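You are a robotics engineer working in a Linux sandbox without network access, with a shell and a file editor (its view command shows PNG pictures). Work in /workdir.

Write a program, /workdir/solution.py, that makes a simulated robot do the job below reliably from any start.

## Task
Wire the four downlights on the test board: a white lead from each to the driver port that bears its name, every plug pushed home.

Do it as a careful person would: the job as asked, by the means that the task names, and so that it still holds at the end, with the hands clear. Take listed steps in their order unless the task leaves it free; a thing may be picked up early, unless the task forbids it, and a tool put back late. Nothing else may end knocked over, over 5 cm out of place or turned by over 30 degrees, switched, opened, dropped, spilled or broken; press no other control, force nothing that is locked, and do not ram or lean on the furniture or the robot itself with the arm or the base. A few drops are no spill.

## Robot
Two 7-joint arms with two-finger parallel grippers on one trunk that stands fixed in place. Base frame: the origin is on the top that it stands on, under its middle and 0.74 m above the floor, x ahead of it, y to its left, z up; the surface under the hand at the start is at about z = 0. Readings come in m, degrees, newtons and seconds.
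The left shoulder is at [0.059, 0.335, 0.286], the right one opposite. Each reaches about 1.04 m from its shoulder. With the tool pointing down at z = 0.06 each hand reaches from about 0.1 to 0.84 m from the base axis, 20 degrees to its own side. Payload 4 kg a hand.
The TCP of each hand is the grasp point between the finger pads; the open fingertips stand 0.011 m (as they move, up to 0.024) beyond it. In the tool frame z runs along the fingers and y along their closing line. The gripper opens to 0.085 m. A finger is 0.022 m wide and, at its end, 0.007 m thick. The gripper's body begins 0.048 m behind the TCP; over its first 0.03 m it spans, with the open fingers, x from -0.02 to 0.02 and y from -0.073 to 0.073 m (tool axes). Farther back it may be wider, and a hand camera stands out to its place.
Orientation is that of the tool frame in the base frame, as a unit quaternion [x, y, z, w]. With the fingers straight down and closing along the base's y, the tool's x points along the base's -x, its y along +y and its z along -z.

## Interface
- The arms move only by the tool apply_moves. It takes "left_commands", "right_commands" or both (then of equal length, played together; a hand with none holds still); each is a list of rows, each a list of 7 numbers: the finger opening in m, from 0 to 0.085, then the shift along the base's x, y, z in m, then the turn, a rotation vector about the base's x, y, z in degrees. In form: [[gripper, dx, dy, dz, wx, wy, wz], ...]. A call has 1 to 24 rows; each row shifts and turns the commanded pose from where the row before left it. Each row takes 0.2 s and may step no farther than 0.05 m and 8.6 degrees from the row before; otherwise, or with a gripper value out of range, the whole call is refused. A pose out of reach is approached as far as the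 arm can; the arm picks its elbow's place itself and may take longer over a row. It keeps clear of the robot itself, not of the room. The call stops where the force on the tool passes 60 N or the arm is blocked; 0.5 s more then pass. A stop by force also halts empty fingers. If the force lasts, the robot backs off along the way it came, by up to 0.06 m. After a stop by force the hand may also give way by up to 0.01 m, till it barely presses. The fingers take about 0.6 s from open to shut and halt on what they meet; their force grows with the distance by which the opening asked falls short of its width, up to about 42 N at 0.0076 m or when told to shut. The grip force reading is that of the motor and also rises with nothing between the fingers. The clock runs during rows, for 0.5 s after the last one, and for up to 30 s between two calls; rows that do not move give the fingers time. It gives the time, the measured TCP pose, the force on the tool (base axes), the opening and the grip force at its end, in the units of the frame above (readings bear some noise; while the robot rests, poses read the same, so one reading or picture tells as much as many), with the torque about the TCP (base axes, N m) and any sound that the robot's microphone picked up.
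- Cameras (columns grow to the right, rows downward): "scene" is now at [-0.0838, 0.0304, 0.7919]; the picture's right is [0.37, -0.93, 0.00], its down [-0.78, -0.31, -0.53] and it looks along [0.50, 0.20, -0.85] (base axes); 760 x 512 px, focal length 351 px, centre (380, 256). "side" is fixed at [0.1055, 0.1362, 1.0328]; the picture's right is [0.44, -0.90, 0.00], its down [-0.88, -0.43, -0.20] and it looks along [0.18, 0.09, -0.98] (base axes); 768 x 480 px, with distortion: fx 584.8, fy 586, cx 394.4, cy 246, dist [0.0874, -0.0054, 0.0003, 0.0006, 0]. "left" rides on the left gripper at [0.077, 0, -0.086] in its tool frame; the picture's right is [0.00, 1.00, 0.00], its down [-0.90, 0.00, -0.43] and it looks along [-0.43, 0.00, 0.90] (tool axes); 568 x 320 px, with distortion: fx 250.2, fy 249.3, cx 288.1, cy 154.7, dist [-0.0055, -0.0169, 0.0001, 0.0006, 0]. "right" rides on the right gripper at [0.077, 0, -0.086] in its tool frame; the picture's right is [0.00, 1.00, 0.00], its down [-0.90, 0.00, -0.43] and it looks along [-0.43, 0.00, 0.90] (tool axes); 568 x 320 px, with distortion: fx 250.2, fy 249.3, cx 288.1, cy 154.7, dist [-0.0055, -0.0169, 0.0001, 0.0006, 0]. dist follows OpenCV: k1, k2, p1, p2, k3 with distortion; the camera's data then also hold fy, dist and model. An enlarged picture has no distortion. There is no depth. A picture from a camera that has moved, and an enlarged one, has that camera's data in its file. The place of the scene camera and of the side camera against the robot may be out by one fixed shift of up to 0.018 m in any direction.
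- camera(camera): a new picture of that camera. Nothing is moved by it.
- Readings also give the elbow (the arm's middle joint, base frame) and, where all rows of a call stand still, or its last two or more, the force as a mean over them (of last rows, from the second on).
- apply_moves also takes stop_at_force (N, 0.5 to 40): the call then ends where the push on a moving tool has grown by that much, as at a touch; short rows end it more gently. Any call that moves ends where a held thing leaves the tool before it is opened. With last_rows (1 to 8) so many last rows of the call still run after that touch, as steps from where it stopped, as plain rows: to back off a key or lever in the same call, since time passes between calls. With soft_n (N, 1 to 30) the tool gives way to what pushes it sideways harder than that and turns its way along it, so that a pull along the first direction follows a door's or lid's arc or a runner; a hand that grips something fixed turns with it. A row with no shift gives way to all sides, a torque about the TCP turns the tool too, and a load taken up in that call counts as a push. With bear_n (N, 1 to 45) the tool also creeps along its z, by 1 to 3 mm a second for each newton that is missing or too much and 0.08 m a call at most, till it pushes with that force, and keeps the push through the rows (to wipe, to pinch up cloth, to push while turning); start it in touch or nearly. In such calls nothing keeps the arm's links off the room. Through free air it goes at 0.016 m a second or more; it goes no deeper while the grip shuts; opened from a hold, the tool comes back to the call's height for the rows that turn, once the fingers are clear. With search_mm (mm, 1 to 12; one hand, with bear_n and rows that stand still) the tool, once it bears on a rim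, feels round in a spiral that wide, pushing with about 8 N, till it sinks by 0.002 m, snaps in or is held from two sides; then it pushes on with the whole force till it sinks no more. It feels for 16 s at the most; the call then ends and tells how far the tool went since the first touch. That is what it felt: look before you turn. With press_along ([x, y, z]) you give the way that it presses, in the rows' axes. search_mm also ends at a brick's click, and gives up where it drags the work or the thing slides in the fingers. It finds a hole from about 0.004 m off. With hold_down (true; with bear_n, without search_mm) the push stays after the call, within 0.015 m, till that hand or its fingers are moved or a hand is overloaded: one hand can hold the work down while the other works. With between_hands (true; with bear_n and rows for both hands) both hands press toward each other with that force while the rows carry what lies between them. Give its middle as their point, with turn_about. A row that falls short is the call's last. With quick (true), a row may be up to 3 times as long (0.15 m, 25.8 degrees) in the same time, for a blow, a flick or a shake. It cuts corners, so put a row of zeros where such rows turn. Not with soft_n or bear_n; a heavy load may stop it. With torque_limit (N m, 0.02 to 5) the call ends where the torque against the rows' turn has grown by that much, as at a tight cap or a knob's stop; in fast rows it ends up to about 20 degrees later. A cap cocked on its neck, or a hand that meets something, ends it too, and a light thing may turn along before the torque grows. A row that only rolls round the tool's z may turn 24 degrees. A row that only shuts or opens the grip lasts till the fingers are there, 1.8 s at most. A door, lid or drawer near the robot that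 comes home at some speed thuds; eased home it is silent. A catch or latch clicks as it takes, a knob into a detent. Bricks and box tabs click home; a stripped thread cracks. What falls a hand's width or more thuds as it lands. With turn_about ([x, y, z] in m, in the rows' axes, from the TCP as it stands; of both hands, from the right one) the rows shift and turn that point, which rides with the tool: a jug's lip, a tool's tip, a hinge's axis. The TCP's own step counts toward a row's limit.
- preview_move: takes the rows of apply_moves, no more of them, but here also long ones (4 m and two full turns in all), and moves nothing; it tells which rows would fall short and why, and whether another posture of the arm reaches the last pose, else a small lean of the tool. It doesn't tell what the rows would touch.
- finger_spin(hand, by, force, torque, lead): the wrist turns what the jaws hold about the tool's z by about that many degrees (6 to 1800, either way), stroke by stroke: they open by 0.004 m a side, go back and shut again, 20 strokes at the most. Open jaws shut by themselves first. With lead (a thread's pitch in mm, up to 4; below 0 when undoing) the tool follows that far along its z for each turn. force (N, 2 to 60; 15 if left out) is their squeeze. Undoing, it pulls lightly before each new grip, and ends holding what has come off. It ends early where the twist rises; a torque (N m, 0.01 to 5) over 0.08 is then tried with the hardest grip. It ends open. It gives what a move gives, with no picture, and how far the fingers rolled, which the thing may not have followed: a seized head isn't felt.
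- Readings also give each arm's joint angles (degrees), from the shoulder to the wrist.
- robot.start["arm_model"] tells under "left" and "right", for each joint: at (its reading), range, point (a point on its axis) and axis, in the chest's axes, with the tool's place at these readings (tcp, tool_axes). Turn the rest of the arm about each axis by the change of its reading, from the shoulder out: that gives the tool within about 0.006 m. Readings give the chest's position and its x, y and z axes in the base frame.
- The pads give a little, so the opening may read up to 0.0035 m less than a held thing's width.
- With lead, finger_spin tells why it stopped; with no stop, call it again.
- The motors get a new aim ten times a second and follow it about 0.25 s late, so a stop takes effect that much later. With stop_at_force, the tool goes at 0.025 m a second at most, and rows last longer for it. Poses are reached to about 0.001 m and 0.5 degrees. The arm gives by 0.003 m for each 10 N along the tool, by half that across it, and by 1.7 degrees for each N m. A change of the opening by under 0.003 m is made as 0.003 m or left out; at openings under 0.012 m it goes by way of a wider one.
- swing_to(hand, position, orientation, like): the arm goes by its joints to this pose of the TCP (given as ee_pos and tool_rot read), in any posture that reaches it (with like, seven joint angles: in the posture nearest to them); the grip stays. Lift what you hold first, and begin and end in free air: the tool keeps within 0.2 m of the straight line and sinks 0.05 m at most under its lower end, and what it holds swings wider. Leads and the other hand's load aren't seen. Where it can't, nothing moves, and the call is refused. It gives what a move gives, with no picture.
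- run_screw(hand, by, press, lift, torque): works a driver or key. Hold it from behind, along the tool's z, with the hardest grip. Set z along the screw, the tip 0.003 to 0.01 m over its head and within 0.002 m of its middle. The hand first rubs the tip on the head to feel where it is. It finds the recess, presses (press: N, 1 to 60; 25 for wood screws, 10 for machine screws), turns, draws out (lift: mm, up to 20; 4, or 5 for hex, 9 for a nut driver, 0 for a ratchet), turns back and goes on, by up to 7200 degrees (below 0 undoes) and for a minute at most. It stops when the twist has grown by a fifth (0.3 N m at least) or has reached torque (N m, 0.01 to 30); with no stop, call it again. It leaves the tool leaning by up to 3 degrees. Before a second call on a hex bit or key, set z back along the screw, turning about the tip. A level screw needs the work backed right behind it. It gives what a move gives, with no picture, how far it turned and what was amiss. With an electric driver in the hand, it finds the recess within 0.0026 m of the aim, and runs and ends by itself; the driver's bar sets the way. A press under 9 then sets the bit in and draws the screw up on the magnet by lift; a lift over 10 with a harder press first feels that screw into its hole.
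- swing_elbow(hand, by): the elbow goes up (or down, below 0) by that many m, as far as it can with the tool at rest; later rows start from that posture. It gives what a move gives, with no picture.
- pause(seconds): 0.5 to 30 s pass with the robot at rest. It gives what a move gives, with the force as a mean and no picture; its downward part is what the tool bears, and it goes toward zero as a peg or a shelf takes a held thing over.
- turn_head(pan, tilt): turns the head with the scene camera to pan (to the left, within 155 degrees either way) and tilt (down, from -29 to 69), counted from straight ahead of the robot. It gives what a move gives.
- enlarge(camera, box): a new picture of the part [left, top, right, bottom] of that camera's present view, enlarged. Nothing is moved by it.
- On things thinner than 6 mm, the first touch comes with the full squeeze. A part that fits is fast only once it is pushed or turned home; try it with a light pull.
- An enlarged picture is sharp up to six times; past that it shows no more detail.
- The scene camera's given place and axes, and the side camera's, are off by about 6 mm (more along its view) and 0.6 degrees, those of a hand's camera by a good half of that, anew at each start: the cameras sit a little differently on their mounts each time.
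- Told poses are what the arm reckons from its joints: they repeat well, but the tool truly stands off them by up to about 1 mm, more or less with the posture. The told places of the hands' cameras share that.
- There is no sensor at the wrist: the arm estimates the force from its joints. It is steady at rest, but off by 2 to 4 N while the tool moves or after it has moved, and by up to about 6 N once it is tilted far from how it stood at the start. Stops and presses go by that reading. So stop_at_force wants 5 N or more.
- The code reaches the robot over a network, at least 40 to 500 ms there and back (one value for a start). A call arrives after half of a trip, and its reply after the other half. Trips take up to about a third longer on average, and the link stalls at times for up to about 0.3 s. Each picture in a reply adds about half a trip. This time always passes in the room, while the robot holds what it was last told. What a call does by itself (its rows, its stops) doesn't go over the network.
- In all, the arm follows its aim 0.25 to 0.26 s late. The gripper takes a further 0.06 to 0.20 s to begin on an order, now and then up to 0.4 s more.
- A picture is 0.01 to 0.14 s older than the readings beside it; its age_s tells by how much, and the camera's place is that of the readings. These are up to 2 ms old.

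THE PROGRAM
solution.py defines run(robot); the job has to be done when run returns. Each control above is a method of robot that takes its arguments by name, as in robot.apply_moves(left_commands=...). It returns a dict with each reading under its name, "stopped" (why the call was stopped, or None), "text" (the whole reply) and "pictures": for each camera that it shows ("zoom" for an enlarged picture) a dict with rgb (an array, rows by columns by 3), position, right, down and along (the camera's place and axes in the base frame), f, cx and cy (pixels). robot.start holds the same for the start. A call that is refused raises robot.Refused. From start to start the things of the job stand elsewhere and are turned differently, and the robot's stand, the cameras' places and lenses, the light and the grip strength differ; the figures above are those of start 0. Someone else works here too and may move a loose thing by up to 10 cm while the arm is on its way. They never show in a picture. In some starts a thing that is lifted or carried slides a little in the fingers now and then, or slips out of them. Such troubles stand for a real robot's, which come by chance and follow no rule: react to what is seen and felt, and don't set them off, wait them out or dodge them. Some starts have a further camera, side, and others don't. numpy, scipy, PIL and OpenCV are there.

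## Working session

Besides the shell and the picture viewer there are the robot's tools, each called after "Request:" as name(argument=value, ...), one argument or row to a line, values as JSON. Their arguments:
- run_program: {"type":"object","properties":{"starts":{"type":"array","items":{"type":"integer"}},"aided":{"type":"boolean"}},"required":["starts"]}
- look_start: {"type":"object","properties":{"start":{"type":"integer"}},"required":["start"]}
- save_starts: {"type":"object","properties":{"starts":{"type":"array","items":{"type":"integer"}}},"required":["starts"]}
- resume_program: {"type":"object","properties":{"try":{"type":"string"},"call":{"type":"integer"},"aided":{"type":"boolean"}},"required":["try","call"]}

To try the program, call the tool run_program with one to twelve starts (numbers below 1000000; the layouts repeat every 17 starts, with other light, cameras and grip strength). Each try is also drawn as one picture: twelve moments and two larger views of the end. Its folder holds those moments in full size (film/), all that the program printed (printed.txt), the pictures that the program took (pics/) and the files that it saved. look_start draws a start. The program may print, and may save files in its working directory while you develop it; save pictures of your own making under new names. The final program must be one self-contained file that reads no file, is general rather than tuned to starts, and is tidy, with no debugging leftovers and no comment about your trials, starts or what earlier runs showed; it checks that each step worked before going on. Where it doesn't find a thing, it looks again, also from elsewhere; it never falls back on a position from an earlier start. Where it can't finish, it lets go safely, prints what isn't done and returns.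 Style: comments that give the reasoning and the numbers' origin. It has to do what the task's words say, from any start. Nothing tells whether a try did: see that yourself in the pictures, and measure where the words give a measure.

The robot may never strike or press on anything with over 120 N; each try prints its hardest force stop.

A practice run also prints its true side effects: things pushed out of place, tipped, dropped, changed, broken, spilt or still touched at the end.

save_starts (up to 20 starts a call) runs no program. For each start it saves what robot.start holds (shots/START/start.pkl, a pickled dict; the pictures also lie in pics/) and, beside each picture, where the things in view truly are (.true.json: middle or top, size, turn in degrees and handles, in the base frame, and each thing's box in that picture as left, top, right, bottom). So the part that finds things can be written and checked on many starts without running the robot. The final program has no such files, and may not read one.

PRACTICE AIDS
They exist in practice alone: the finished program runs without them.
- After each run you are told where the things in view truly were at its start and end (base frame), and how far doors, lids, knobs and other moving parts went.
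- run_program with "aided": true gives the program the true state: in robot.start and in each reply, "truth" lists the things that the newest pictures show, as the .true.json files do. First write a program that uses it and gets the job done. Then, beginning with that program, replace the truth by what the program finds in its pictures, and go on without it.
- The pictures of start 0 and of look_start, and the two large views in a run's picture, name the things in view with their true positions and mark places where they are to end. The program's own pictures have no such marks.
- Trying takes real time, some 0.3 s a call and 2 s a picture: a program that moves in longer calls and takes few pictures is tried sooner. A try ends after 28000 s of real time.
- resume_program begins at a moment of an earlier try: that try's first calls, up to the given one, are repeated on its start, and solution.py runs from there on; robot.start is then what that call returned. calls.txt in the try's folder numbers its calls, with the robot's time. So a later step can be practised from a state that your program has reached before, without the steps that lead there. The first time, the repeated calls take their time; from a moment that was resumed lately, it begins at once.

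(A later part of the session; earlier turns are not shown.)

View /workdir/tmp/m.png

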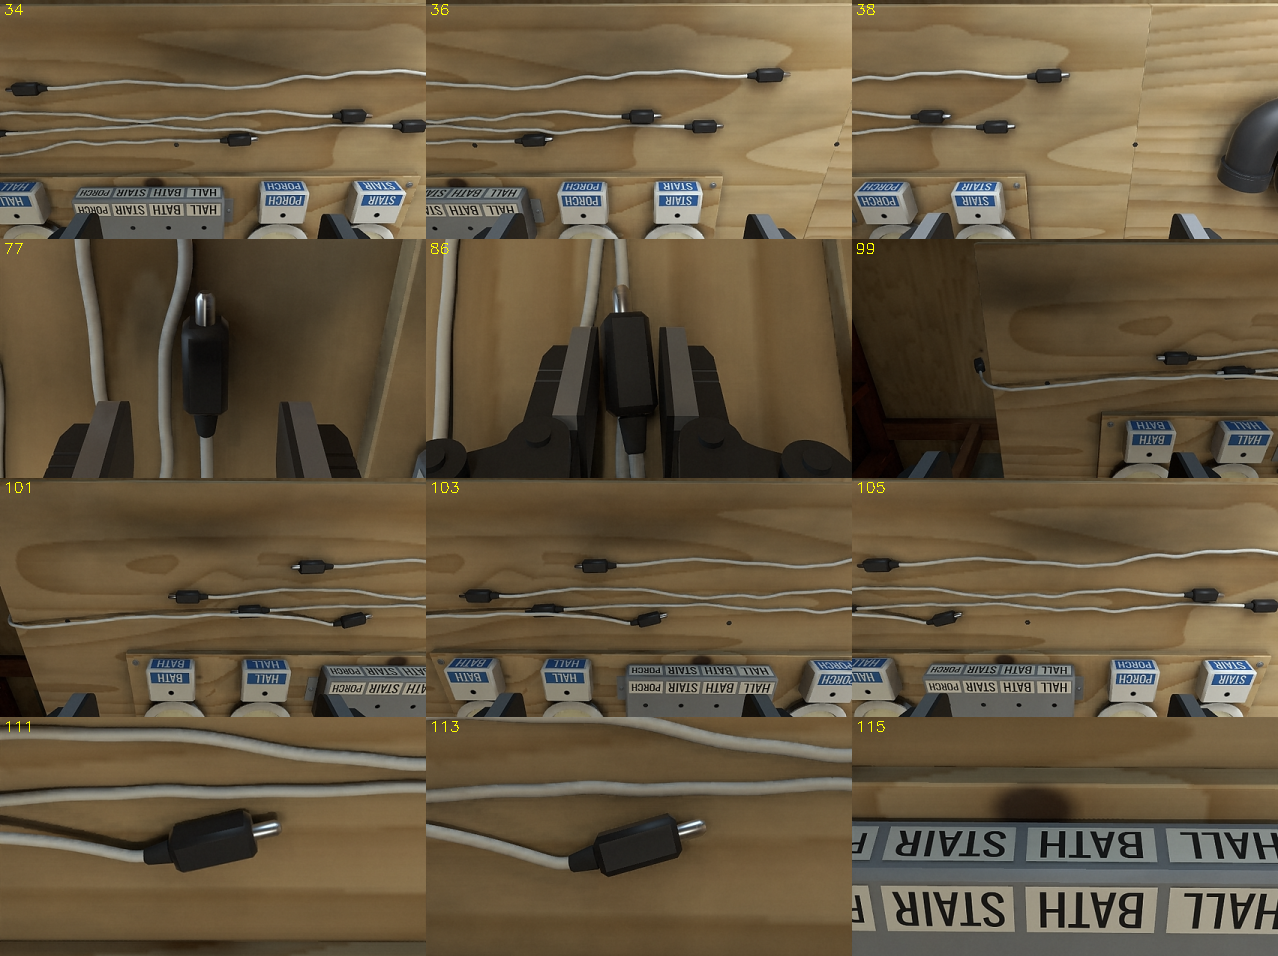

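```bash
cd /workdir; ls; wc -l src/*.py; cat build.sh; cat src/a_head.py src/b_hand.py
```

```text
__pycache__
build.sh
core.py
dev.py
lg.py
lg.sh
lib.py
pics
runs
shots
solution.py
src
start0
tmp
   65 src/a_head.py
   44 src/b_hand.py
   80 src/c_view.py
  143 src/d_board.py
  309 src/e_plug.py
  168 src/f_arm.py
   74 src/g_plan.py
  808 src/h_job.py
 1691 total
#!/bin/bash
cd /workdir; cat src/*.py > core.py
"""Wire four downlights to the driver ports that bear their names.

The board stands before the left arm, so that arm does the work and the right one is parked.
  1. The hand camera finds the eight sockets, is calibrated on them, and reads the labels.
  2. One plug of a lead is pulled a few centimetres. The plug that follows is its other end;
     that tells the leads apart even where they cross or lie side by side.
  3. A plug lies flat and a socket faces up. So the plug is taken with the hand leaning 45 degrees
     one way, and pushed in with it leaning 45 degrees the other way. A plug that lies where the
     hand can't lean so is first moved to a clear spot.
  4. Each step is checked in a picture, and done again if it failed.

Lengths are in metres and angles in degrees. Sizes of the board and the plugs were measured in
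enlarged pictures; those of the hand come from the robot's data and from pictures of it.
"""
import itertools

import cv2
import numpy as np
from scipy.ndimage import map_coordinates
from scipy.optimize import least_squares, linear_sum_assignment
from scipy.spatial import cKDTree
from scipy.spatial.transform import Rotation

X, Y, Z = np.eye(3)
FAR_OFF = 9 * X  # added to a cloud of points so that there is always a nearest one


class Failed(Exception):
    """A step didn't work; the text says which."""


def unit(v):
    return np.asarray(v, float) / np.linalg.norm(v)


def turn(axis, degrees):
    """Matrix of a turn about a unit axis."""
    k = np.array([[0, -axis[2], axis[1]], [axis[2], 0, -axis[0]], [-axis[1], axis[0], 0]])
    t = np.radians(degrees)
    return np.eye(3) + np.sin(t) * k + (1 - np.cos(t)) * k @ k


def turn_between(first, second):
    """Rotation vector (degrees, base axes) from one orientation to another."""
    return Rotation.from_matrix(second @ first.T).as_rotvec(degrees=True)


def bearing(v):
    """Direction of a vector seen from above: 0 is ahead, 90 is to the left."""
    return np.degrees(np.arctan2(v[1], v[0]))


def wrap(degrees):
    return (degrees + 180) % 360 - 180


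def corners(low, high):
    return np.array(list(itertools.product(*zip(low, high))))


def tool_axes(yaw, pitch):
    """Hand with its camera toward `yaw`; a positive pitch leans the fingers to that side too."""
    return turn(Z, yaw) @ turn(Y, -pitch) @ np.diag([1.0, -1.0, -1.0])


# ---------------------------------------------------------------------------------- the hand

WIDE_OPEN = 0.085
# The hand camera in the tool frame: its place, and its right, down and along axes as columns.
CAMERA_AT = np.array([0.077, 0.0, -0.086])
CAMERA_AXES = np.array([[0, 1, 0], [-0.9026, 0, -0.4306], [-0.4306, 0, 0.9026]]).T


def view_pose(point, yaw, pitch, up, distance):
    """Tool pose that shows a point from that distance, `up` (a tangent) over the picture's middle."""
    axes = tool_axes(yaw, pitch)
    return point - axes @ (CAMERA_AT + distance * CAMERA_AXES @ unit([0, -up, 1])), axes


def fingertip(opening):
    """How far the tips stand beyond the TCP: they swing on links, from 0.024 shut to 0.011 open."""
    return 0.024 - 0.013 * (max(opening - 0.013, 0) / 0.072) ** 2


def finger_boxes(opening):
    """Both fingers as (low, high) corners in the tool frame: pad, its backing, two links."""
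    w, tip = opening / 2, fingertip(opening)
    one = [((-0.011, w, tip - 0.038), (0.011, w + 0.007, tip)),
           ((-0.008, w, tip - 0.045), (0.008, w + 0.014, tip - 0.004)),
           ((-0.014, w, tip - 0.060), (0.014, w + 0.028, tip - 0.040)),
           ((-0.020, w, tip - 0.075), (0.020, min(w + 0.045, 0.075), tip - 0.055))]
    other = [((lo[0], -hi[1], lo[2]), (hi[0], -lo[1], hi[2])) for lo, hi in one]
    return np.array(one + other)


BODY_BOXES = np.array([((-0.020, -0.073, -0.085), (0.020, 0.073, -0.048)),   # knuckles
                       ((-0.038, -0.040, -0.140), (0.038, 0.040, -0.075)),   # palm
                       ((-0.060, -0.020, -0.125), (-0.035, 0.020, -0.085)),  # box on its back
                       ((0.060, -0.020, -0.120), (0.105, 0.020, -0.080)),    # camera
                       ((-0.046, -0.046, -0.300), (0.075, 0.046, -0.140))])  # wrist


def box_distance(points, boxes):
    """Distance of each point from the nearest of the boxes; negative inside one."""
    middle, half = boxes.mean(1), (boxes[:, 1] - boxes[:, 0]) / 2
    d = np.abs(points[:, None] - middle) - half
    return (np.linalg.norm(np.maximum(d, 0), axis=2) + np.minimum(d.max(2), 0)).min(1)
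```

```bash
cd /workdir; cat src/f_arm.py src/g_plan.py
```

```text
# ---------------------------------------------------------------------------------- the arm

TRAVEL_HEIGHT = 0.25  # of the TCP, clear of the arches of wired cords
VIEW_HEIGHT = 0.21
PEDESTAL = 0.047      # radius of the column under the shoulder
STILL = np.zeros(6)   # a row that doesn't move


class Kinematics:
    """The left arm's joints, to tell beforehand which poses it takes with room to spare."""

    def __init__(self, start):
        model = start["arm_model"]["left"]
        chest, axes = np.array(start["chest position"]), np.array(start["chest axes"]).T
        self.rest, self.limits = np.array(model["at"]), np.array(model["range"])
        self.points = chest + np.array(model["point"]) @ axes.T
        self.directions = np.array([unit(axes @ a) for a in model["axis"]])
        self.tcp, self.tool = chest + axes @ model["tcp"], axes @ np.array(model["tool_axes"]).T
        self.shoulder = self.points[1]
        self.foot = self.shoulder * [1, 1, 0]
        self.hand_length = np.linalg.norm(self.tcp - self.points[5])

    def forward(self, joints):
        rot, shift, points, directions = np.eye(3), np.zeros(3), [], []
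        for point, direction, angle in zip(self.points, self.directions, joints - self.rest):
            points.append(rot @ point + shift)
            directions.append(rot @ direction)
            rot = rot @ turn(direction, angle)
            shift = points[-1] - rot @ point
        return rot @ self.tcp + shift, rot @ self.tool, np.array(points), np.array(directions)

    def within_span(self, at, axes):
        """The elbow's limits put the wrist 0.24 to 0.73 from the shoulder; stay inside that."""
        return 0.262 < np.linalg.norm(at - self.hand_length * axes[:, 2] - self.shoulder) < 0.70

    def solve(self, at, axes, seed=None):
        """Joint angles for a pose, elbow up and clear of the limits, or None."""
        if not self.within_span(at, axes):
            return None
        toward = bearing(at - self.hand_length * axes[:, 2] - self.shoulder)
        if seed is None:
            seed = [-toward, 30, 0, 115, 0, 35, np.clip(wrap(toward - bearing(axes[:, 0])), -150, 150)]
        joints, (low, high) = np.array(seed, float), self.limits.T
        for _ in range(60):
            p, rot, points, directions = self.forward(joints)
            error = np.r_[at - p, 0.3 * np.radians(turn_between(rot, axes))]
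            jacobian = np.vstack([np.cross(directions, p - points).T, 0.3 * directions.T])
            inverse = jacobian.T @ np.linalg.inv(jacobian @ jacobian.T + 1e-4 * np.eye(6))
            # The seventh freedom is used to move joints off the last 25 degrees of their range.
            ease = np.maximum(low + 25 - joints, 0) - np.maximum(joints - high + 25, 0)
            ease[3] = 0
            change = np.degrees(inverse @ error) + 0.5 * (ease - inverse @ jacobian @ ease)
            if np.linalg.norm(error) < 5e-4 and np.abs(change).max() < 0.5:
                break
            joints = np.clip(joints + change * min(1, 15 / np.abs(change).max()), low + 3, high - 3)
        return joints if np.linalg.norm(error) < 0.002 and points[3, 2] > 0.3 else None

    def follows(self, poses):
        """Whether the arm gets from each of those poses to the next."""
        joints = None
        return all((joints := self.solve(*pose, joints)) is not None for pose in poses)


class Arm:
    """The left arm: moves to poses, keeps the last readings, and takes pictures."""

    def __init__(self, robot):
        self.robot, self.reading = robot, robot.start
        self.kinematics = Kinematics(robot.start)
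        self.lens = robot.start["pictures"]["left"]
        self.mount_error = np.zeros(6)
        self.asked_opening = WIDE_OPEN
        self.aim = self.pose

    @property
    def pose(self):
        return (np.array(self.reading["left_ee_pos"]),
                Rotation.from_quat(self.reading["left_tool_rot"]).as_matrix())

    @property
    def opening(self):
        return self.reading["left_opening"]

    def play(self, steps, **options):
        """Runs rows of shifts and turns. Tells whether they all ran and the hand got there."""
        for first in range(0, len(steps), 24):
            part = np.array(steps[first:first + 24], float)
            self.reading = self.robot.apply_moves(
                left_commands=[[self.asked_opening, *row] for row in part.tolist()], **options)
            at, axes = self.aim
            for row in part:
                at, axes = at + row[:3], Rotation.from_rotvec(row[3:], degrees=True).as_matrix() @ axes
            # Rows count from the pose aimed at, which a stop sets back to the measured one.
            arrived = (not self.reading["stopped"] and np.linalg.norm(at - self.pose[0]) < 0.008
                       and np.linalg.norm(turn_between(axes, self.pose[1])) < 4)
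            self.aim = (at, axes) if arrived else self.pose
            if not arrived:
                return False
        return True

    def glide(self, *poses, pace=0.035, **options):
        """Goes straight from pose to pose, `pace` metres or 7 degrees a row, and settles."""
        steps, (at, axes) = [], self.aim
        for next_at, next_axes in poses:
            step = np.r_[next_at - at, turn_between(axes, next_axes)]
            count = int(max(np.linalg.norm(step[:3]) / pace, np.linalg.norm(step[3:]) / 7)) + 1
            steps += [step / count] * count
            at, axes = next_at, next_axes
        return self.play(steps + [STILL], **options)

    def shift(self, by, **options):
        return self.glide((self.aim[0] + by, self.aim[1]), **options)

    def swing(self, at, axes, joints=None):
        """Goes through free air to a pose, in a posture of our own choice."""
        joints = self.kinematics.solve(at, axes) if joints is None else joints
        like = {} if joints is None else {"like": joints.tolist()}
        try:
            self.reading = self.robot.swing_to(
                hand="left", position=at.tolist(),
                orientation=Rotation.from_matrix(axes).as_quat().tolist(), **like)
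        except self.robot.Refused as refusal:
            raise Failed(f"the arm can't get there ({refusal})")
        self.aim = self.pose
        if np.linalg.norm(self.aim[0] - at) > 0.01:
            raise Failed("the arm was stopped on its way")

    def grip(self, opening):
        self.asked_opening = opening
        self.play([STILL] * 2)

    def rise(self):
        if self.aim[0][2] < VIEW_HEIGHT - 0.01:
            self.shift((TRAVEL_HEIGHT - self.aim[0][2]) * Z)

    def views(self, stops, width):
        """Pictures from poses high over the work, with the fingers out of the way.

        Each stop is a pose and the point to be shown. Stops out of reach are left out.
        """
        views = []
        for at, axes, point in stops:
            if not self.kinematics.within_span(at, axes):
                continue
            self.rise()
            self.asked_opening = WIDE_OPEN
            far_round = np.linalg.norm(turn_between(self.aim[1], axes)) > 65
            if far_round or not self.glide((at, axes), pace=0.048):
                try:
                    self.swing(at, axes)
                except Failed:
                    continue
                self.grip(WIDE_OPEN)
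            views.append(self.look(point, width))
        return views

    def look(self, point, width):
        """An enlarged picture about a point, `width` metres wide there."""
        at, axes = self.pose
        x, y, depth = (point - at - axes @ CAMERA_AT) @ axes @ CAMERA_AXES
        size = np.array(self.lens["rgb"].shape[1::-1])
        half = size / 2 * np.clip(self.lens["f"] * width / depth / size[0], 1 / 6, 1)
        middle = np.array([self.lens["cx"], self.lens["cy"]]) + self.lens["f"] * np.array([x, y]) / depth
        middle = np.clip(middle, half, size - half)
        reply = self.robot.enlarge(camera="left", box=np.r_[middle - half, middle + half].tolist())
        return View(reply["pictures"]["zoom"], self.opening, self.mount_error)


# ---------------------------------------------------------------------------------- grasps

STRADDLE = 0.021     # opening round a plug: 4 mm to spare on each side
PLUGGING_TILT = 45   # of the fingers against the plug: shares the quarter turn evenly
TUG = 0.055          # how far a plug is pulled to see which other one follows
HOME_GAP = 0.0012    # a plug that is home is measured within about this much
SLACK_REACH = 0.41   # a plug this far from its seated other end leaves the cord slack


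class Grasp:
    """A way to hold a plug by its two sides.

    tilt: how far the fingers lean toward the pin. camera: 1 on the pin's side, -1 on the cord's.
    lean: turn about the plug's axis; the square body turns with it when the fingers shut.
    forward, lift: the fingertips' middle along the plug, and their lowest edge over its underside.
    """

    def __init__(self, tilt, camera=1, lean=0, forward=0.001, lift=0.0005):
        self.tilt, self.camera, self.lean, self.forward, self.lift = tilt, camera, lean, forward, lift
        self.axes = tool_axes(90 - 90 * camera, camera * tilt)
        # The lowest edge of a finger (22 wide, 7 thick) lies this far under the tips' middle.
        drop = (0.011 * abs(np.sin(np.radians(tilt)))
                + (STRADDLE / 2 + 0.007) * abs(np.tan(np.radians(lean))))
        self.at = np.array([forward, 0, lift + drop - HALF_WIDTH]) - fingertip(0) * self.axes[:, 2]

    def pose(self, plug, lean=None):
        """The tool's pose on that plug."""
        frame = (turn(Z, bearing(plug.pin)) @ turn(Y, -np.degrees(np.arcsin(plug.pin[2])))
                 @ turn(X, self.lean if lean is None else lean))
        return plug.at + frame @ self.at, frame @ self.axes

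    def held(self):
        """The plug in the tool frame."""
        return Plug(-self.at @ self.axes, self.axes.T)


# For a seated plug: the fingertips stay 1 cm over the socket, clear of cords that lie beside it.
HIGH_GRASP = Grasp(PLUGGING_TILT, forward=-0.004, lift=-0.008)


def clearance(at, axes, opening, obstacles):
    """Least room between the hand and the obstacles' points, there and on the way down to it."""
    boxes = np.vstack([finger_boxes(opening), BODY_BOXES])
    near = obstacles[np.linalg.norm(obstacles - at + 0.08 * axes[:, 2], axis=1) < 0.16]
    if not len(near):
        return 0.05
    return min(box_distance((near - at - rise * Z) @ axes, boxes).min() for rise in (0, 0.012, 0.03))


def cord_room(at, axes, cords):
    """Least room between other cords' points and the fingers with the space between them."""
    if not len(cords):
        return 0.05
    jaws = finger_boxes(STRADDLE)[:2]
    jaws[:, 0, 1] = -jaws[:, 1, 1]
    return box_distance((cords - at) @ axes, jaws).min()


def cords_in(view, middle, size):
    """Points along the tops of the cords that lie on the table there."""
    step = 0.0007
    points = grid(np.append(middle[:2], 0.0035), size, step)
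    rgb, seen = view.sample(points)
    mask = (cord_map(rgb, step) > 0.3) & seen
    lines = [pixels for pixels, _, (long, _) in blobs(mask) if long * step > 0.008]
    pixels = np.vstack(lines + [np.zeros((0, 2), int)])[::3]
    return points[pixels[:, 0], pixels[:, 1]]


def without_own_cord(cords, plug):
    x, y, _ = ((cords - plug.at) @ turn(Z, bearing(plug.pin))).T
    return cords[np.abs(y) > np.where(x > TAIL, HALF_WIDTH + 0.001, 0.004 + 0.3 * (TAIL - x))]
```

```bash
cd /workdir; sed -n 1,420p src/h_job.py
```

```text
# ---------------------------------------------------------------------------------- the scene

class Scene:
    """What is known of the board and the leads, and the looking that keeps it up to date."""

    def __init__(self, arm):
        self.arm = arm
        self.board = self.board_surface = None
        self.mate = {}     # for each socket, the one with the same name
        self.seated = {}   # for each socket with a plug in it, that plug
        self.loose = []    # the other plugs
        self.lead_numbers = itertools.count()
        self.cords = np.zeros((0, 3))
        self.table = np.array([[0.10, -0.345], [0.16, 0.345]])  # where plugs may be laid (board frame)

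    def find_board(self):
        holes = []
        # Sweep the left arm's part of the table; if need be, again from farther out.
        for x in (0.37, 0.45, 0.55):
            stops = [(np.array([x, y, TRAVEL_HEIGHT]), tool_axes(0, -10), [x - 0.13, y, 0.04])
                     for y in (0.62, 0.44, 0.26, 0.08, -0.10)]
            for view in self.arm.views(stops, 0.4):
                holes += find_holes(view)
            rough = match_board(holes)
            if rough:
                return self.measure_board(rough)
        raise Failed("the board is not in sight")

    def measure_board(self, rough):
        """Views with the hand turned different ways tell the camera's place from the board's."""
        views = []
        for aside, steeper in ((0, 0), (0.04, 8), (-0.04, -8)):
            for y, yaw, pitch, distance in ((-0.23, 0, -15, 0.22), (0, -55, -5, 0.22), (0, 0, -30, 0.20),
                                            (0, 0, -5, 0.26), (0, 55, -5, 0.22), (0.23, 0, -15, 0.22)):
                point = rough.at + rough.axes @ [0.012, y + aside, 0.043]
                if self.arm.glide(view_pose(point, rough.yaw + yaw, pitch + steeper, 0.15, distance)):
                    views.append(self.arm.look(point, 0.24 + 2 * abs(aside)))
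            try:
                self.board, self.arm.mount_error = calibrate(views, rough)
                ports = match_names(views, self.board)
            except Failed as failure:
                print(failure)
                continue
            self.mate = {**ports, **{port: light for light, port in ports.items()}}
            self.board_surface = self.board.surface()
            return
        raise Failed("the board can't be read")

    def close_views(self, point, slants):
        """Two close views of a point, from sides at least 22 degrees apart.

        `slants` are the hand's pitch and the point's place in the picture for each of them.
        """
        poses, rays = [], []
        for yaw, (pitch, up) in itertools.product((0, 50, -50, 90, -90), slants):
            at, axes = view_pose(point, self.board.yaw + yaw, pitch, up, 0.3)
            ray = unit(point - at - axes @ CAMERA_AT)
            at = at + ray * (VIEW_HEIGHT - at[2]) / ray[2]
            if (len(poses) < 2 and self.arm.kinematics.within_span(at, axes)
                    and all(ray @ other < np.cos(np.radians(22)) for other in rays)):
                poses.append((at, axes))
                rays.append(ray)
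        return self.arm.views([(*pose, point) for pose in reversed(poses)], 0.14)

    def inspect(self, point, others):
        """The plugs near a point, other than those given, each with the foreign cords about it."""
        views, found = self.close_views(point, ((-5, 0.4), (-15, 0.1))), []
        others = others + list(self.seated.values())
        while len(views) == 2 and (plug := find_plug(views, point, others + found)):
            plug.cords = without_own_cord(cords_in(views[1], plug.at, (0.08, 0.1)), plug)
            found.append(plug)
        return found

    def refresh(self, plug):
        """Looks closely at a plug and its near neighbours before the fingers go between them."""
        for near in sorted(self.loose, key=lambda other: -apart(other, plug)):
            if apart(near, plug) < 0.045:
                found = self.inspect(near.at, [other for other in self.loose if other is not near])
                seen = [other for other in found if apart(other, near) < 0.01]
                if not seen:
                    raise Failed("a plug is no longer where it was")
                near.update(seen[0])

    def sweep(self, out, middle, stagger):
        """Pictures along the board. They are 0.5 wide and 0.16 apart, so each place is in three."""
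        board, axes = self.board, tool_axes(self.board.yaw, -5)
        stops = [(board.place([out, y, TRAVEL_HEIGHT + 0.02]), axes, board.place([middle, y, 0]))
                 for y in np.arange(-0.40, 0.45, 0.16) + stagger]
        return self.arm.views(stops[::-1] if board.local(self.arm.aim[0])[1] > 0 else stops, 0.5)

    def survey(self):
        """Finds the loose plugs anew. Gives those that lie where none lay before."""
        expected, before = 8 - len(self.seated), self.loose
        seated = [plug.at for plug in self.seated.values()]
        views, kept, found = [], [], []
        # The table before the board; while plugs are missing, also the board and what is behind it.
        for number, sweep in enumerate(((0.20, 0.13, 0), (0.11, 0.02, 0.08), (0.03, -0.07, 0.04))):
            if len(kept + found) >= expected:
                break
            views += self.sweep(*sweep)
            guesses = guess_plugs(views, self.board, seated)
            if number == 0:
                self.cords = np.vstack([cords_in(view, view.tool_at - 0.05 * X, (0.3, 0.17))
                                        for view in views])
                kept = [plug for plug in before if any(
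                    np.linalg.norm((plug.at - guess) * [1, 1, 0.5]) < 0.005 for guess in guesses)]
            for guess in guesses + [plug.at for plug in before if plug not in kept]:
                # The last round also looks for a second plug beside each one found.
                explained = number < 2 and any(np.linalg.norm(plug.at - guess) < 0.009
                                               for plug in kept + found)
                if len(kept + found) < expected and not explained:
                    found += self.inspect(guess, kept + found)
        moved = [plug for plug in found if all(apart(plug, old) > 0.012 for old in before)]
        complete = len(before) == len(kept + found) == expected
        for old, new in follow([plug for plug in before if plug not in kept], found):
            if complete or apart(old, new) < 0.12:
                new.lead, new.trouble = old.lead, old.trouble
        self.loose = kept + found
        if not before:
            # The table reaches at least as far as the leads lay on it at first.
            for plug in self.loose:
                x, y = self.board.local(plug.at)[:2]
                self.table = np.array([np.minimum(self.table[0], [9, y]), np.maximum(self.table[1], [x, y])])
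        return moved

    def half_wired(self):
        """The sockets that still wait for the other end of a lead."""
        return [self.mate[socket] for socket in self.seated if self.mate[socket] not in self.seated]

    def other_end(self, plug):
        """The other plug of the same lead, if that is known."""
        return next((other for other in self.loose + list(self.seated.values())
                     if other is not plug and plug.lead is not None and other.lead == plug.lead), None)

    def pair_up(self):
        """Numbers the leads whose ends are the same in every pairing that their length allows."""
        anchors = [self.seated[self.mate[socket]] for socket in self.half_wired()]
        plugs = self.loose + anchors
        # A plug that hasn't been found could belong to any other.
        missing = [None] * (8 - len(self.seated) - len(self.loose))

        def may_pair(a, b, by_number, straight):
            if a is None or b is None:
                return not (by_number and any(p and self.other_end(p) for p in (a, b)))
            if by_number and (self.other_end(a) or self.other_end(b)) and a.lead != b.lead:
                return False
            if b in anchors:
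                # The cord leaves a seated plug upward, which takes at least 2 cm off its reach.
                return a not in anchors and apart(a, b) < LEAD_LENGTH - 0.02
            span = unit(a.at - b.at)
            lies_out = apart(a, b) > LEAD_LENGTH / 2 and min(a.pin @ span, -b.pin @ span) > 0
            known = by_number and self.other_end(a) is b
            return apart(a, b) < LEAD_LENGTH + 0.007 and (known or lies_out or not straight)

        # What was known before, and that leads aren't doubled back, is trusted while it fits.
        for trust in ((True, True), (True, False), (False, True), (False, False)):
            ways = list(pairings(plugs + missing, lambda a, b: may_pair(a, b, *trust)))
            if ways:
                break
        for plug in self.loose:
            plug.lead = None
        for a, b in set.intersection(*ways) if ways else ():
            if b is not None:
                a.lead = b.lead = b.lead if b in anchors else next(self.lead_numbers)

    def home_pose(self, socket):
        """A plug that is home, square to the board as the hand sets it in."""
        return Plug(self.board.sockets[socket] + HALF_LENGTH * Z, self.board.axes @ turn(Y, 90))

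    def gap_under(self, socket):
        """How far the plug in a socket stands short of home; None if no plug stands there."""
        home = self.home_pose(socket)
        views = self.close_views(home.at, ((-28, 0.1),))
        if not views:
            raise Failed("a socket can't be looked at")
        fits = [fit_plug(views, home.moved(np.array([-gap, 0, 0, roll, 0, 0])),
                         np.array([0.004, 0.0015, 0.0015, 0.3, 0.05, 0.05]))
                for gap in (0, 0.005) for roll in (0, 0.5, -0.5)]
        plug, share = max(fits, key=lambda fit: fit[1])
        return plug.at[2] - home.at[2] if share > 0.5 else None

    def cords_at_arm(self):
        """Pieces of wired cord about the arm's pedestal, if one comes within 2 cm of it."""
        arm, foot = self.arm, self.arm.kinematics.foot
        point = foot + [0.07, 0, 0.14]
        slants = ((-60, -35), (-25, -25), (0, -55), (25, -25), (60, -35), (0, -15))
        views = arm.views([(*view_pose(point, *slant, 0.25, 0.28), point) for slant in slants], 0.38)
        outward = np.array([turn(Z, yaw) @ turn(Y, pitch) @ X
                            for yaw in range(-84, 85, 6) for pitch in range(-54, 55, 6)])
        ring = [(turn(Z, around), z) for around in range(-76, 77, 2)
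                for z in np.arange(0.015, 0.22, 0.0025)]
        headings = np.array([outward @ axes.T for axes, _ in ring])

        def leading_from(gap):
            starts = np.array([foot + axes @ [PEDESTAL + gap, 0, z] for axes, z in ring])
            return cord_pieces(views, starts, headings)

        # The nearest pieces tell that a cord is there; farther out it may be easier to take.
        near = leading_from(0.02)
        return near and near + leading_from(0.035) + leading_from(0.05)

    def obstacles(self, but):
        """Points on the board, on the other plugs, and on the stiff cord over each seated plug."""
        clouds = [self.board_surface] + [plug.cloud() for plug in self.loose if plug is not but]
        for plug in self.seated.values():
            clouds += [plug.cloud(), plug.at + np.outer([0.03, 0.04, 0.05], Z)]
        return np.vstack(clouds)


# ---------------------------------------------------------------------------------- the job

class Job:
    def __init__(self, robot):
        self.robot, self.arm = robot, Arm(robot)
        self.scene = Scene(self.arm)
        self.dice = np.random.default_rng(0)
        self.shoved_at = []

    # ------------------------------------------------------------------ planning

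    def reachable(self, at, axes):
        """Joint angles high over that pose from which the arm gets down to it, or None."""
        joints = self.arm.kinematics.solve(at, axes)
        for z in (at[2] + 0.07, VIEW_HEIGHT):
            if joints is not None:
                joints = self.arm.kinematics.solve(np.append(at[:2], z), axes, joints)
        return joints

    def plugging_grasp(self, plug, obstacles):
        """The grasp from which that plug can be pushed home, or None if there is no room for it."""
        for tilt in (PLUGGING_TILT, PLUGGING_TILT - 5):
            grasp = Grasp(tilt)
            at, axes = grasp.pose(plug)
            if (abs(plug.pin[2]) < 0.25 and self.arm.kinematics.within_span(at, axes)
                    and abs(wrap(bearing(plug.pin) - self.scene.board.yaw)) < 135
                    and cord_room(at, axes, plug.cords) > 0.0005
                    and clearance(at, axes, STRADDLE, obstacles) > 0.002
                    and self.reachable(at, axes) is not None):
                return grasp
        return None

    def moving_grasps(self, plug, obstacles):
        """Grasps that will do to move the plug, the firmest and roomiest first."""
        rated = []
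        for tilt, camera, lean, forward, lift in itertools.product(
                (0, 20, -20, 40, -40), (1, -1), (0, 8, -8, 16, -16), (0, 0.008, -0.008), (0.001, 0.005)):
            grasp = Grasp(tilt, camera, lean, forward, lift)
            at, axes = grasp.pose(plug)
            # At least half of the plug's side has to lie between the pads.
            bite = 2 * HALF_WIDTH - lift - 0.0175 * abs(np.tan(np.radians(lean)))
            if bite < HALF_WIDTH or axes[2, 2] > -0.6 or not self.arm.kinematics.within_span(at, axes):
                continue
            cost = (abs(tilt) / 40 + abs(lean) / 8 + abs(forward) / 0.008 + lift / 0.003
                    + 3 * (cord_room(at, axes, plug.cords) < 0.0005) + 2 * (camera < 0)
                    + abs(wrap(bearing(axes[:, 0]) - self.scene.board.yaw)) / 60)
            # What has failed before shouldn't be tried in just the same way.
            rated.append((cost + min(plug.trouble, 3) * self.dice.random(), len(rated), grasp))
        for _, _, grasp in sorted(rated):
            pose = grasp.pose(plug)
            if clearance(*pose, STRADDLE, obstacles) > 0.001 and self.reachable(*pose) is not None:
                yield grasp

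    def open_ways(self, plug, obstacles):
        """Ways 3 cm long over the table, first those that take the plug farthest from things."""
        scene = self.scene
        beside = cKDTree(obstacles[obstacles[:, 2] > plug.at[2] - 0.003, :2])
        cords = cKDTree(np.vstack([plug.cords, FAR_OFF])[:, :2])
        line = plug.place(np.outer([-0.018, -0.009, 0, 0.009, 0.018], X))

        def room(way):
            near, far = (beside.query((line + share * way)[:, :2])[0].min() for share in (0.3, 1))
            from_cords = cords.query((plug.at + way)[:2])[0]
            off_table = scene.board.local(plug.at + way)[0] > scene.table[1, 0]
            return (min(near, 0.012) + min(far, 0.025) + 0.3 * min(from_cords, 0.02)
                    - 0.02 * off_table + 0.002 * min(plug.trouble, 5) * self.dice.random())

        ways = [0.03 * turn(Z, bearing(plug.pin) + angle)[:, 0] for angle in range(-120, 121, 30)]
        return sorted(ways, key=room, reverse=True)

    def pressing_pose(self, plug):
        """A pose with the shut fingertips on the plug's top, and the way to drag it from there."""
        obstacles = self.scene.obstacles(plug)
        tips = corners((-0.011, -0.007, fingertip(0)), (0.011, 0.007, fingertip(0)))
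        across = np.cross(Z, plug.pin)
        # Close beside something, the fingers cover only part of the top, or lean away.
        dodges = [(aside, 0) for aside in (0, 0.004, -0.004, 0.007, -0.007)]
        dodges += [(0, lean) for lean in (8, -8, 16, -16)]
        for way, (aside, lean), tilt, roll in itertools.product(
                self.open_ways(plug, obstacles), dodges, (0, 20, -20, 33, -33), (0, 180, 90, -90)):
            axes = Grasp(tilt, 1, lean).pose(plug)[1] @ turn(Z, roll)
            # What touches is the tips' lowest face, edge or corner.
            turned = tips @ axes.T
            touch = turned[turned[:, 2] < turned[:, 2].min() + 0.001].mean(0)
            at = plug.at + HALF_WIDTH * Z + aside * across - touch
            if (abs(wrap(bearing(axes[:, 0]) - self.scene.board.yaw)) < 135
                    and self.arm.kinematics.within_span(at, axes)
                    and all(clearance(at + s * way, axes, 0, obstacles) > 0.001 for s in (0, 0.5, 1))
                    and all(self.reachable(at + s * way, axes) is not None for s in (0, 1))):
                return at, axes, way
        raise Failed("there is no room to get at the plug")

    def anchor(self, plug):
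        """The seated end of a half-wired lead that this plug may belong to, or None."""
        scene = self.scene
        for other in (scene.seated[scene.mate[socket]] for socket in scene.half_wired()):
            if plug.lead == other.lead or plug.lead is None and apart(plug, other) < LEAD_LENGTH:
                return other
        return None

    def side_of(self, plug):
        """1 if the plug is its lead's left end, else -1."""
        board, other = self.scene.board, self.scene.other_end(plug)
        middle = board.local(other.at)[1] if other else 0
        return 1 if board.local(plug.at + 0.15 * plug.pin)[1] > middle else -1

    def clear_spot(self, plug, pull):
        """Where to lay the plug so that it can be plugged in, at least `pull` farther out; or None."""
        scene, board = self.scene, self.scene.board
        side, anchor, obstacles = self.side_of(plug), self.anchor(plug), scene.obstacles(plug)
        clutter = np.vstack([without_own_cord(scene.cords, plug), obstacles[len(scene.board_surface):], FAR_OFF])
        clutter = cKDTree(clutter[:, :2])
        wish = board.local(plug.at)[:2] + [0, 1.3 * side * (pull or 0)]
        rated = []
        for x, y in itertools.product(*(np.arange(low, high + 0.001, 0.01) for low, high in scene.table.T)):
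            spot = Plug.lying(board.place([x, y, HALF_WIDTH]), board.yaw + 90 * side)
            if pull and side * (y - board.local(plug.at)[1]) < pull:
                continue
            if anchor and apart(spot, anchor) > SLACK_REACH:
                continue
            room = clutter.query(spot.place(np.outer([-0.03, -0.015, 0, 0.02], X))[:, :2])[0].min()
            # Near its seated end, a cord comes down too steeply to let the plug lie flat.
            steep = max(SLACK_REACH - 0.06 - apart(spot, anchor), 0) if anchor else 0
            cost = np.linalg.norm([x, y] - wish) + 15 * max(0.024 - room, 0) + 2 * steep
            rated.append((cost, len(rated), spot))
        for _, _, spot in sorted(rated):
            # Plugs roll and turn a little when let go, so a neighbouring pose must do as well.
            worse = Plug.lying(spot.at - 0.008 * board.axes[:, 0], board.yaw + 84 * side)
            if self.plugging_grasp(worse, obstacles) and self.plugging_grasp(spot, obstacles):
                return spot
        return None

    # ------------------------------------------------------------------ handling

    def between_fingers(self, plug, slides, turns):
        """Where a plug lies between the open fingers; the fit starts from those slides and turns."""
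        view = self.arm.look(plug.at, 0.12)
        doubt = np.array([0.003, 0.002, 0.0003, 0.01, 0.02, 0.08])
        fits = [fit_plug([view], plug.moved(np.array([slide, 0, 0, 0, 0, np.radians(yaw)])), doubt, 0.0007)
                for slide in slides for yaw in turns]
        seen, share = max(fits, key=lambda fit: fit[1])
        if share < 0.45:
            raise Failed("the plug is no longer where it was")
        return seen

    def pick(self, plug, grasp):
        arm = self.arm
        at, axes = grasp.pose(plug)
        arm.swing(np.append(at[:2], VIEW_HEIGHT), axes, self.reachable(at, axes))
        arm.asked_opening = 0.034
        if not arm.glide((at + 0.035 * Z, axes)):
            raise Failed("the hand was stopped over the plug")
        # A last look: someone may have moved the lead meanwhile.
        at, axes = grasp.pose(self.between_fingers(plug, [0], [0]))
        arm.asked_opening = STRADDLE
        arm.glide((at + 0.018 * Z, axes), stop_at_force=15)
        self.close_at(at, axes)

    def lean_over(self, plug, old, new):
        """Changes to another tilt. The fingers stay round the plug, so its cord can't turn it."""
        arm = self.arm
        arm.grip(STRADDLE - 0.004)
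        grasps = [Grasp(tilt, lift=0.002) for tilt in np.linspace(old.tilt, new.tilt, 6)]
        for _ in range(6):
            if not arm.glide(*(grasp.pose(plug) for grasp in grasps), stop_at_force=15):
                raise Failed("the hand was stopped as it leant over")
            # A slack cord pushes the plug on, by up to 2 cm at a time; the fingers follow it.
            seen = self.between_fingers(plug, np.arange(-0.01, 0.021, 0.005), (0, 10, -10))
            slide = (seen.at - plug.at) @ plug.pin
            plug.at, grasps = plug.at + slide * plug.pin, grasps[-1:]
            if abs(slide) < 0.005:
                return self.close_at(*new.pose(plug))
        raise Failed("the plug doesn't lie still")

    def shove(self, plug):
        """Drags a plug that the fingers can't get round into the open, by pressing on its top."""
        arm = self.arm
        self.shoved_at.append(plug.at)
        at, axes, way = self.pressing_pose(plug)
        arm.swing(np.append(at[:2], VIEW_HEIGHT), axes, self.reachable(at, axes))
        arm.grip(0.0)
        arm.glide((at + 0.03 * Z, axes))
        arm.glide((at - 0.002 * Z, axes), pace=0.004, stop_at_force=6)
        arm.play([STILL] * 2 + [np.r_[way / 10, 0, 0, 0]] * 10, bear_n=8, press_along=[0, 0, -1],
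                 stop_at_force=18)
        arm.shift(0.03 * Z)
        plug.at = plug.at + way

    def hemmed_in(self, plug):
        """Whether the plug has stayed where it was when it was shoved."""
        return any(np.linalg.norm(plug.at - at) < 0.012 for at in self.shoved_at)

    def dislodge(self, plug):
        """Gets a plug into the open without grasping it."""
        for socket, seated in self.scene.seated.items():
            if seated is self.scene.other_end(plug) and self.hemmed_in(plug):
                return self.haul(plug, socket)
        return self.shove(plug)

    def close_at(self, at, axes):
        arm = self.arm
        if not arm.glide((at, axes), pace=0.005, stop_at_force=12) and arm.pose[0][2] > at[2] + 0.003:
            raise Failed("the fingers came down on something")
        arm.grip(0.0)
        if not self.holding():
            raise Failed(f"the fingers shut to {arm.opening:.4f}, not to the plug's width")

    def holding(self):
        """The pads give, so the 13 mm body reads a little under that."""
        return 0.0105 < self.arm.opening < 0.0148
```

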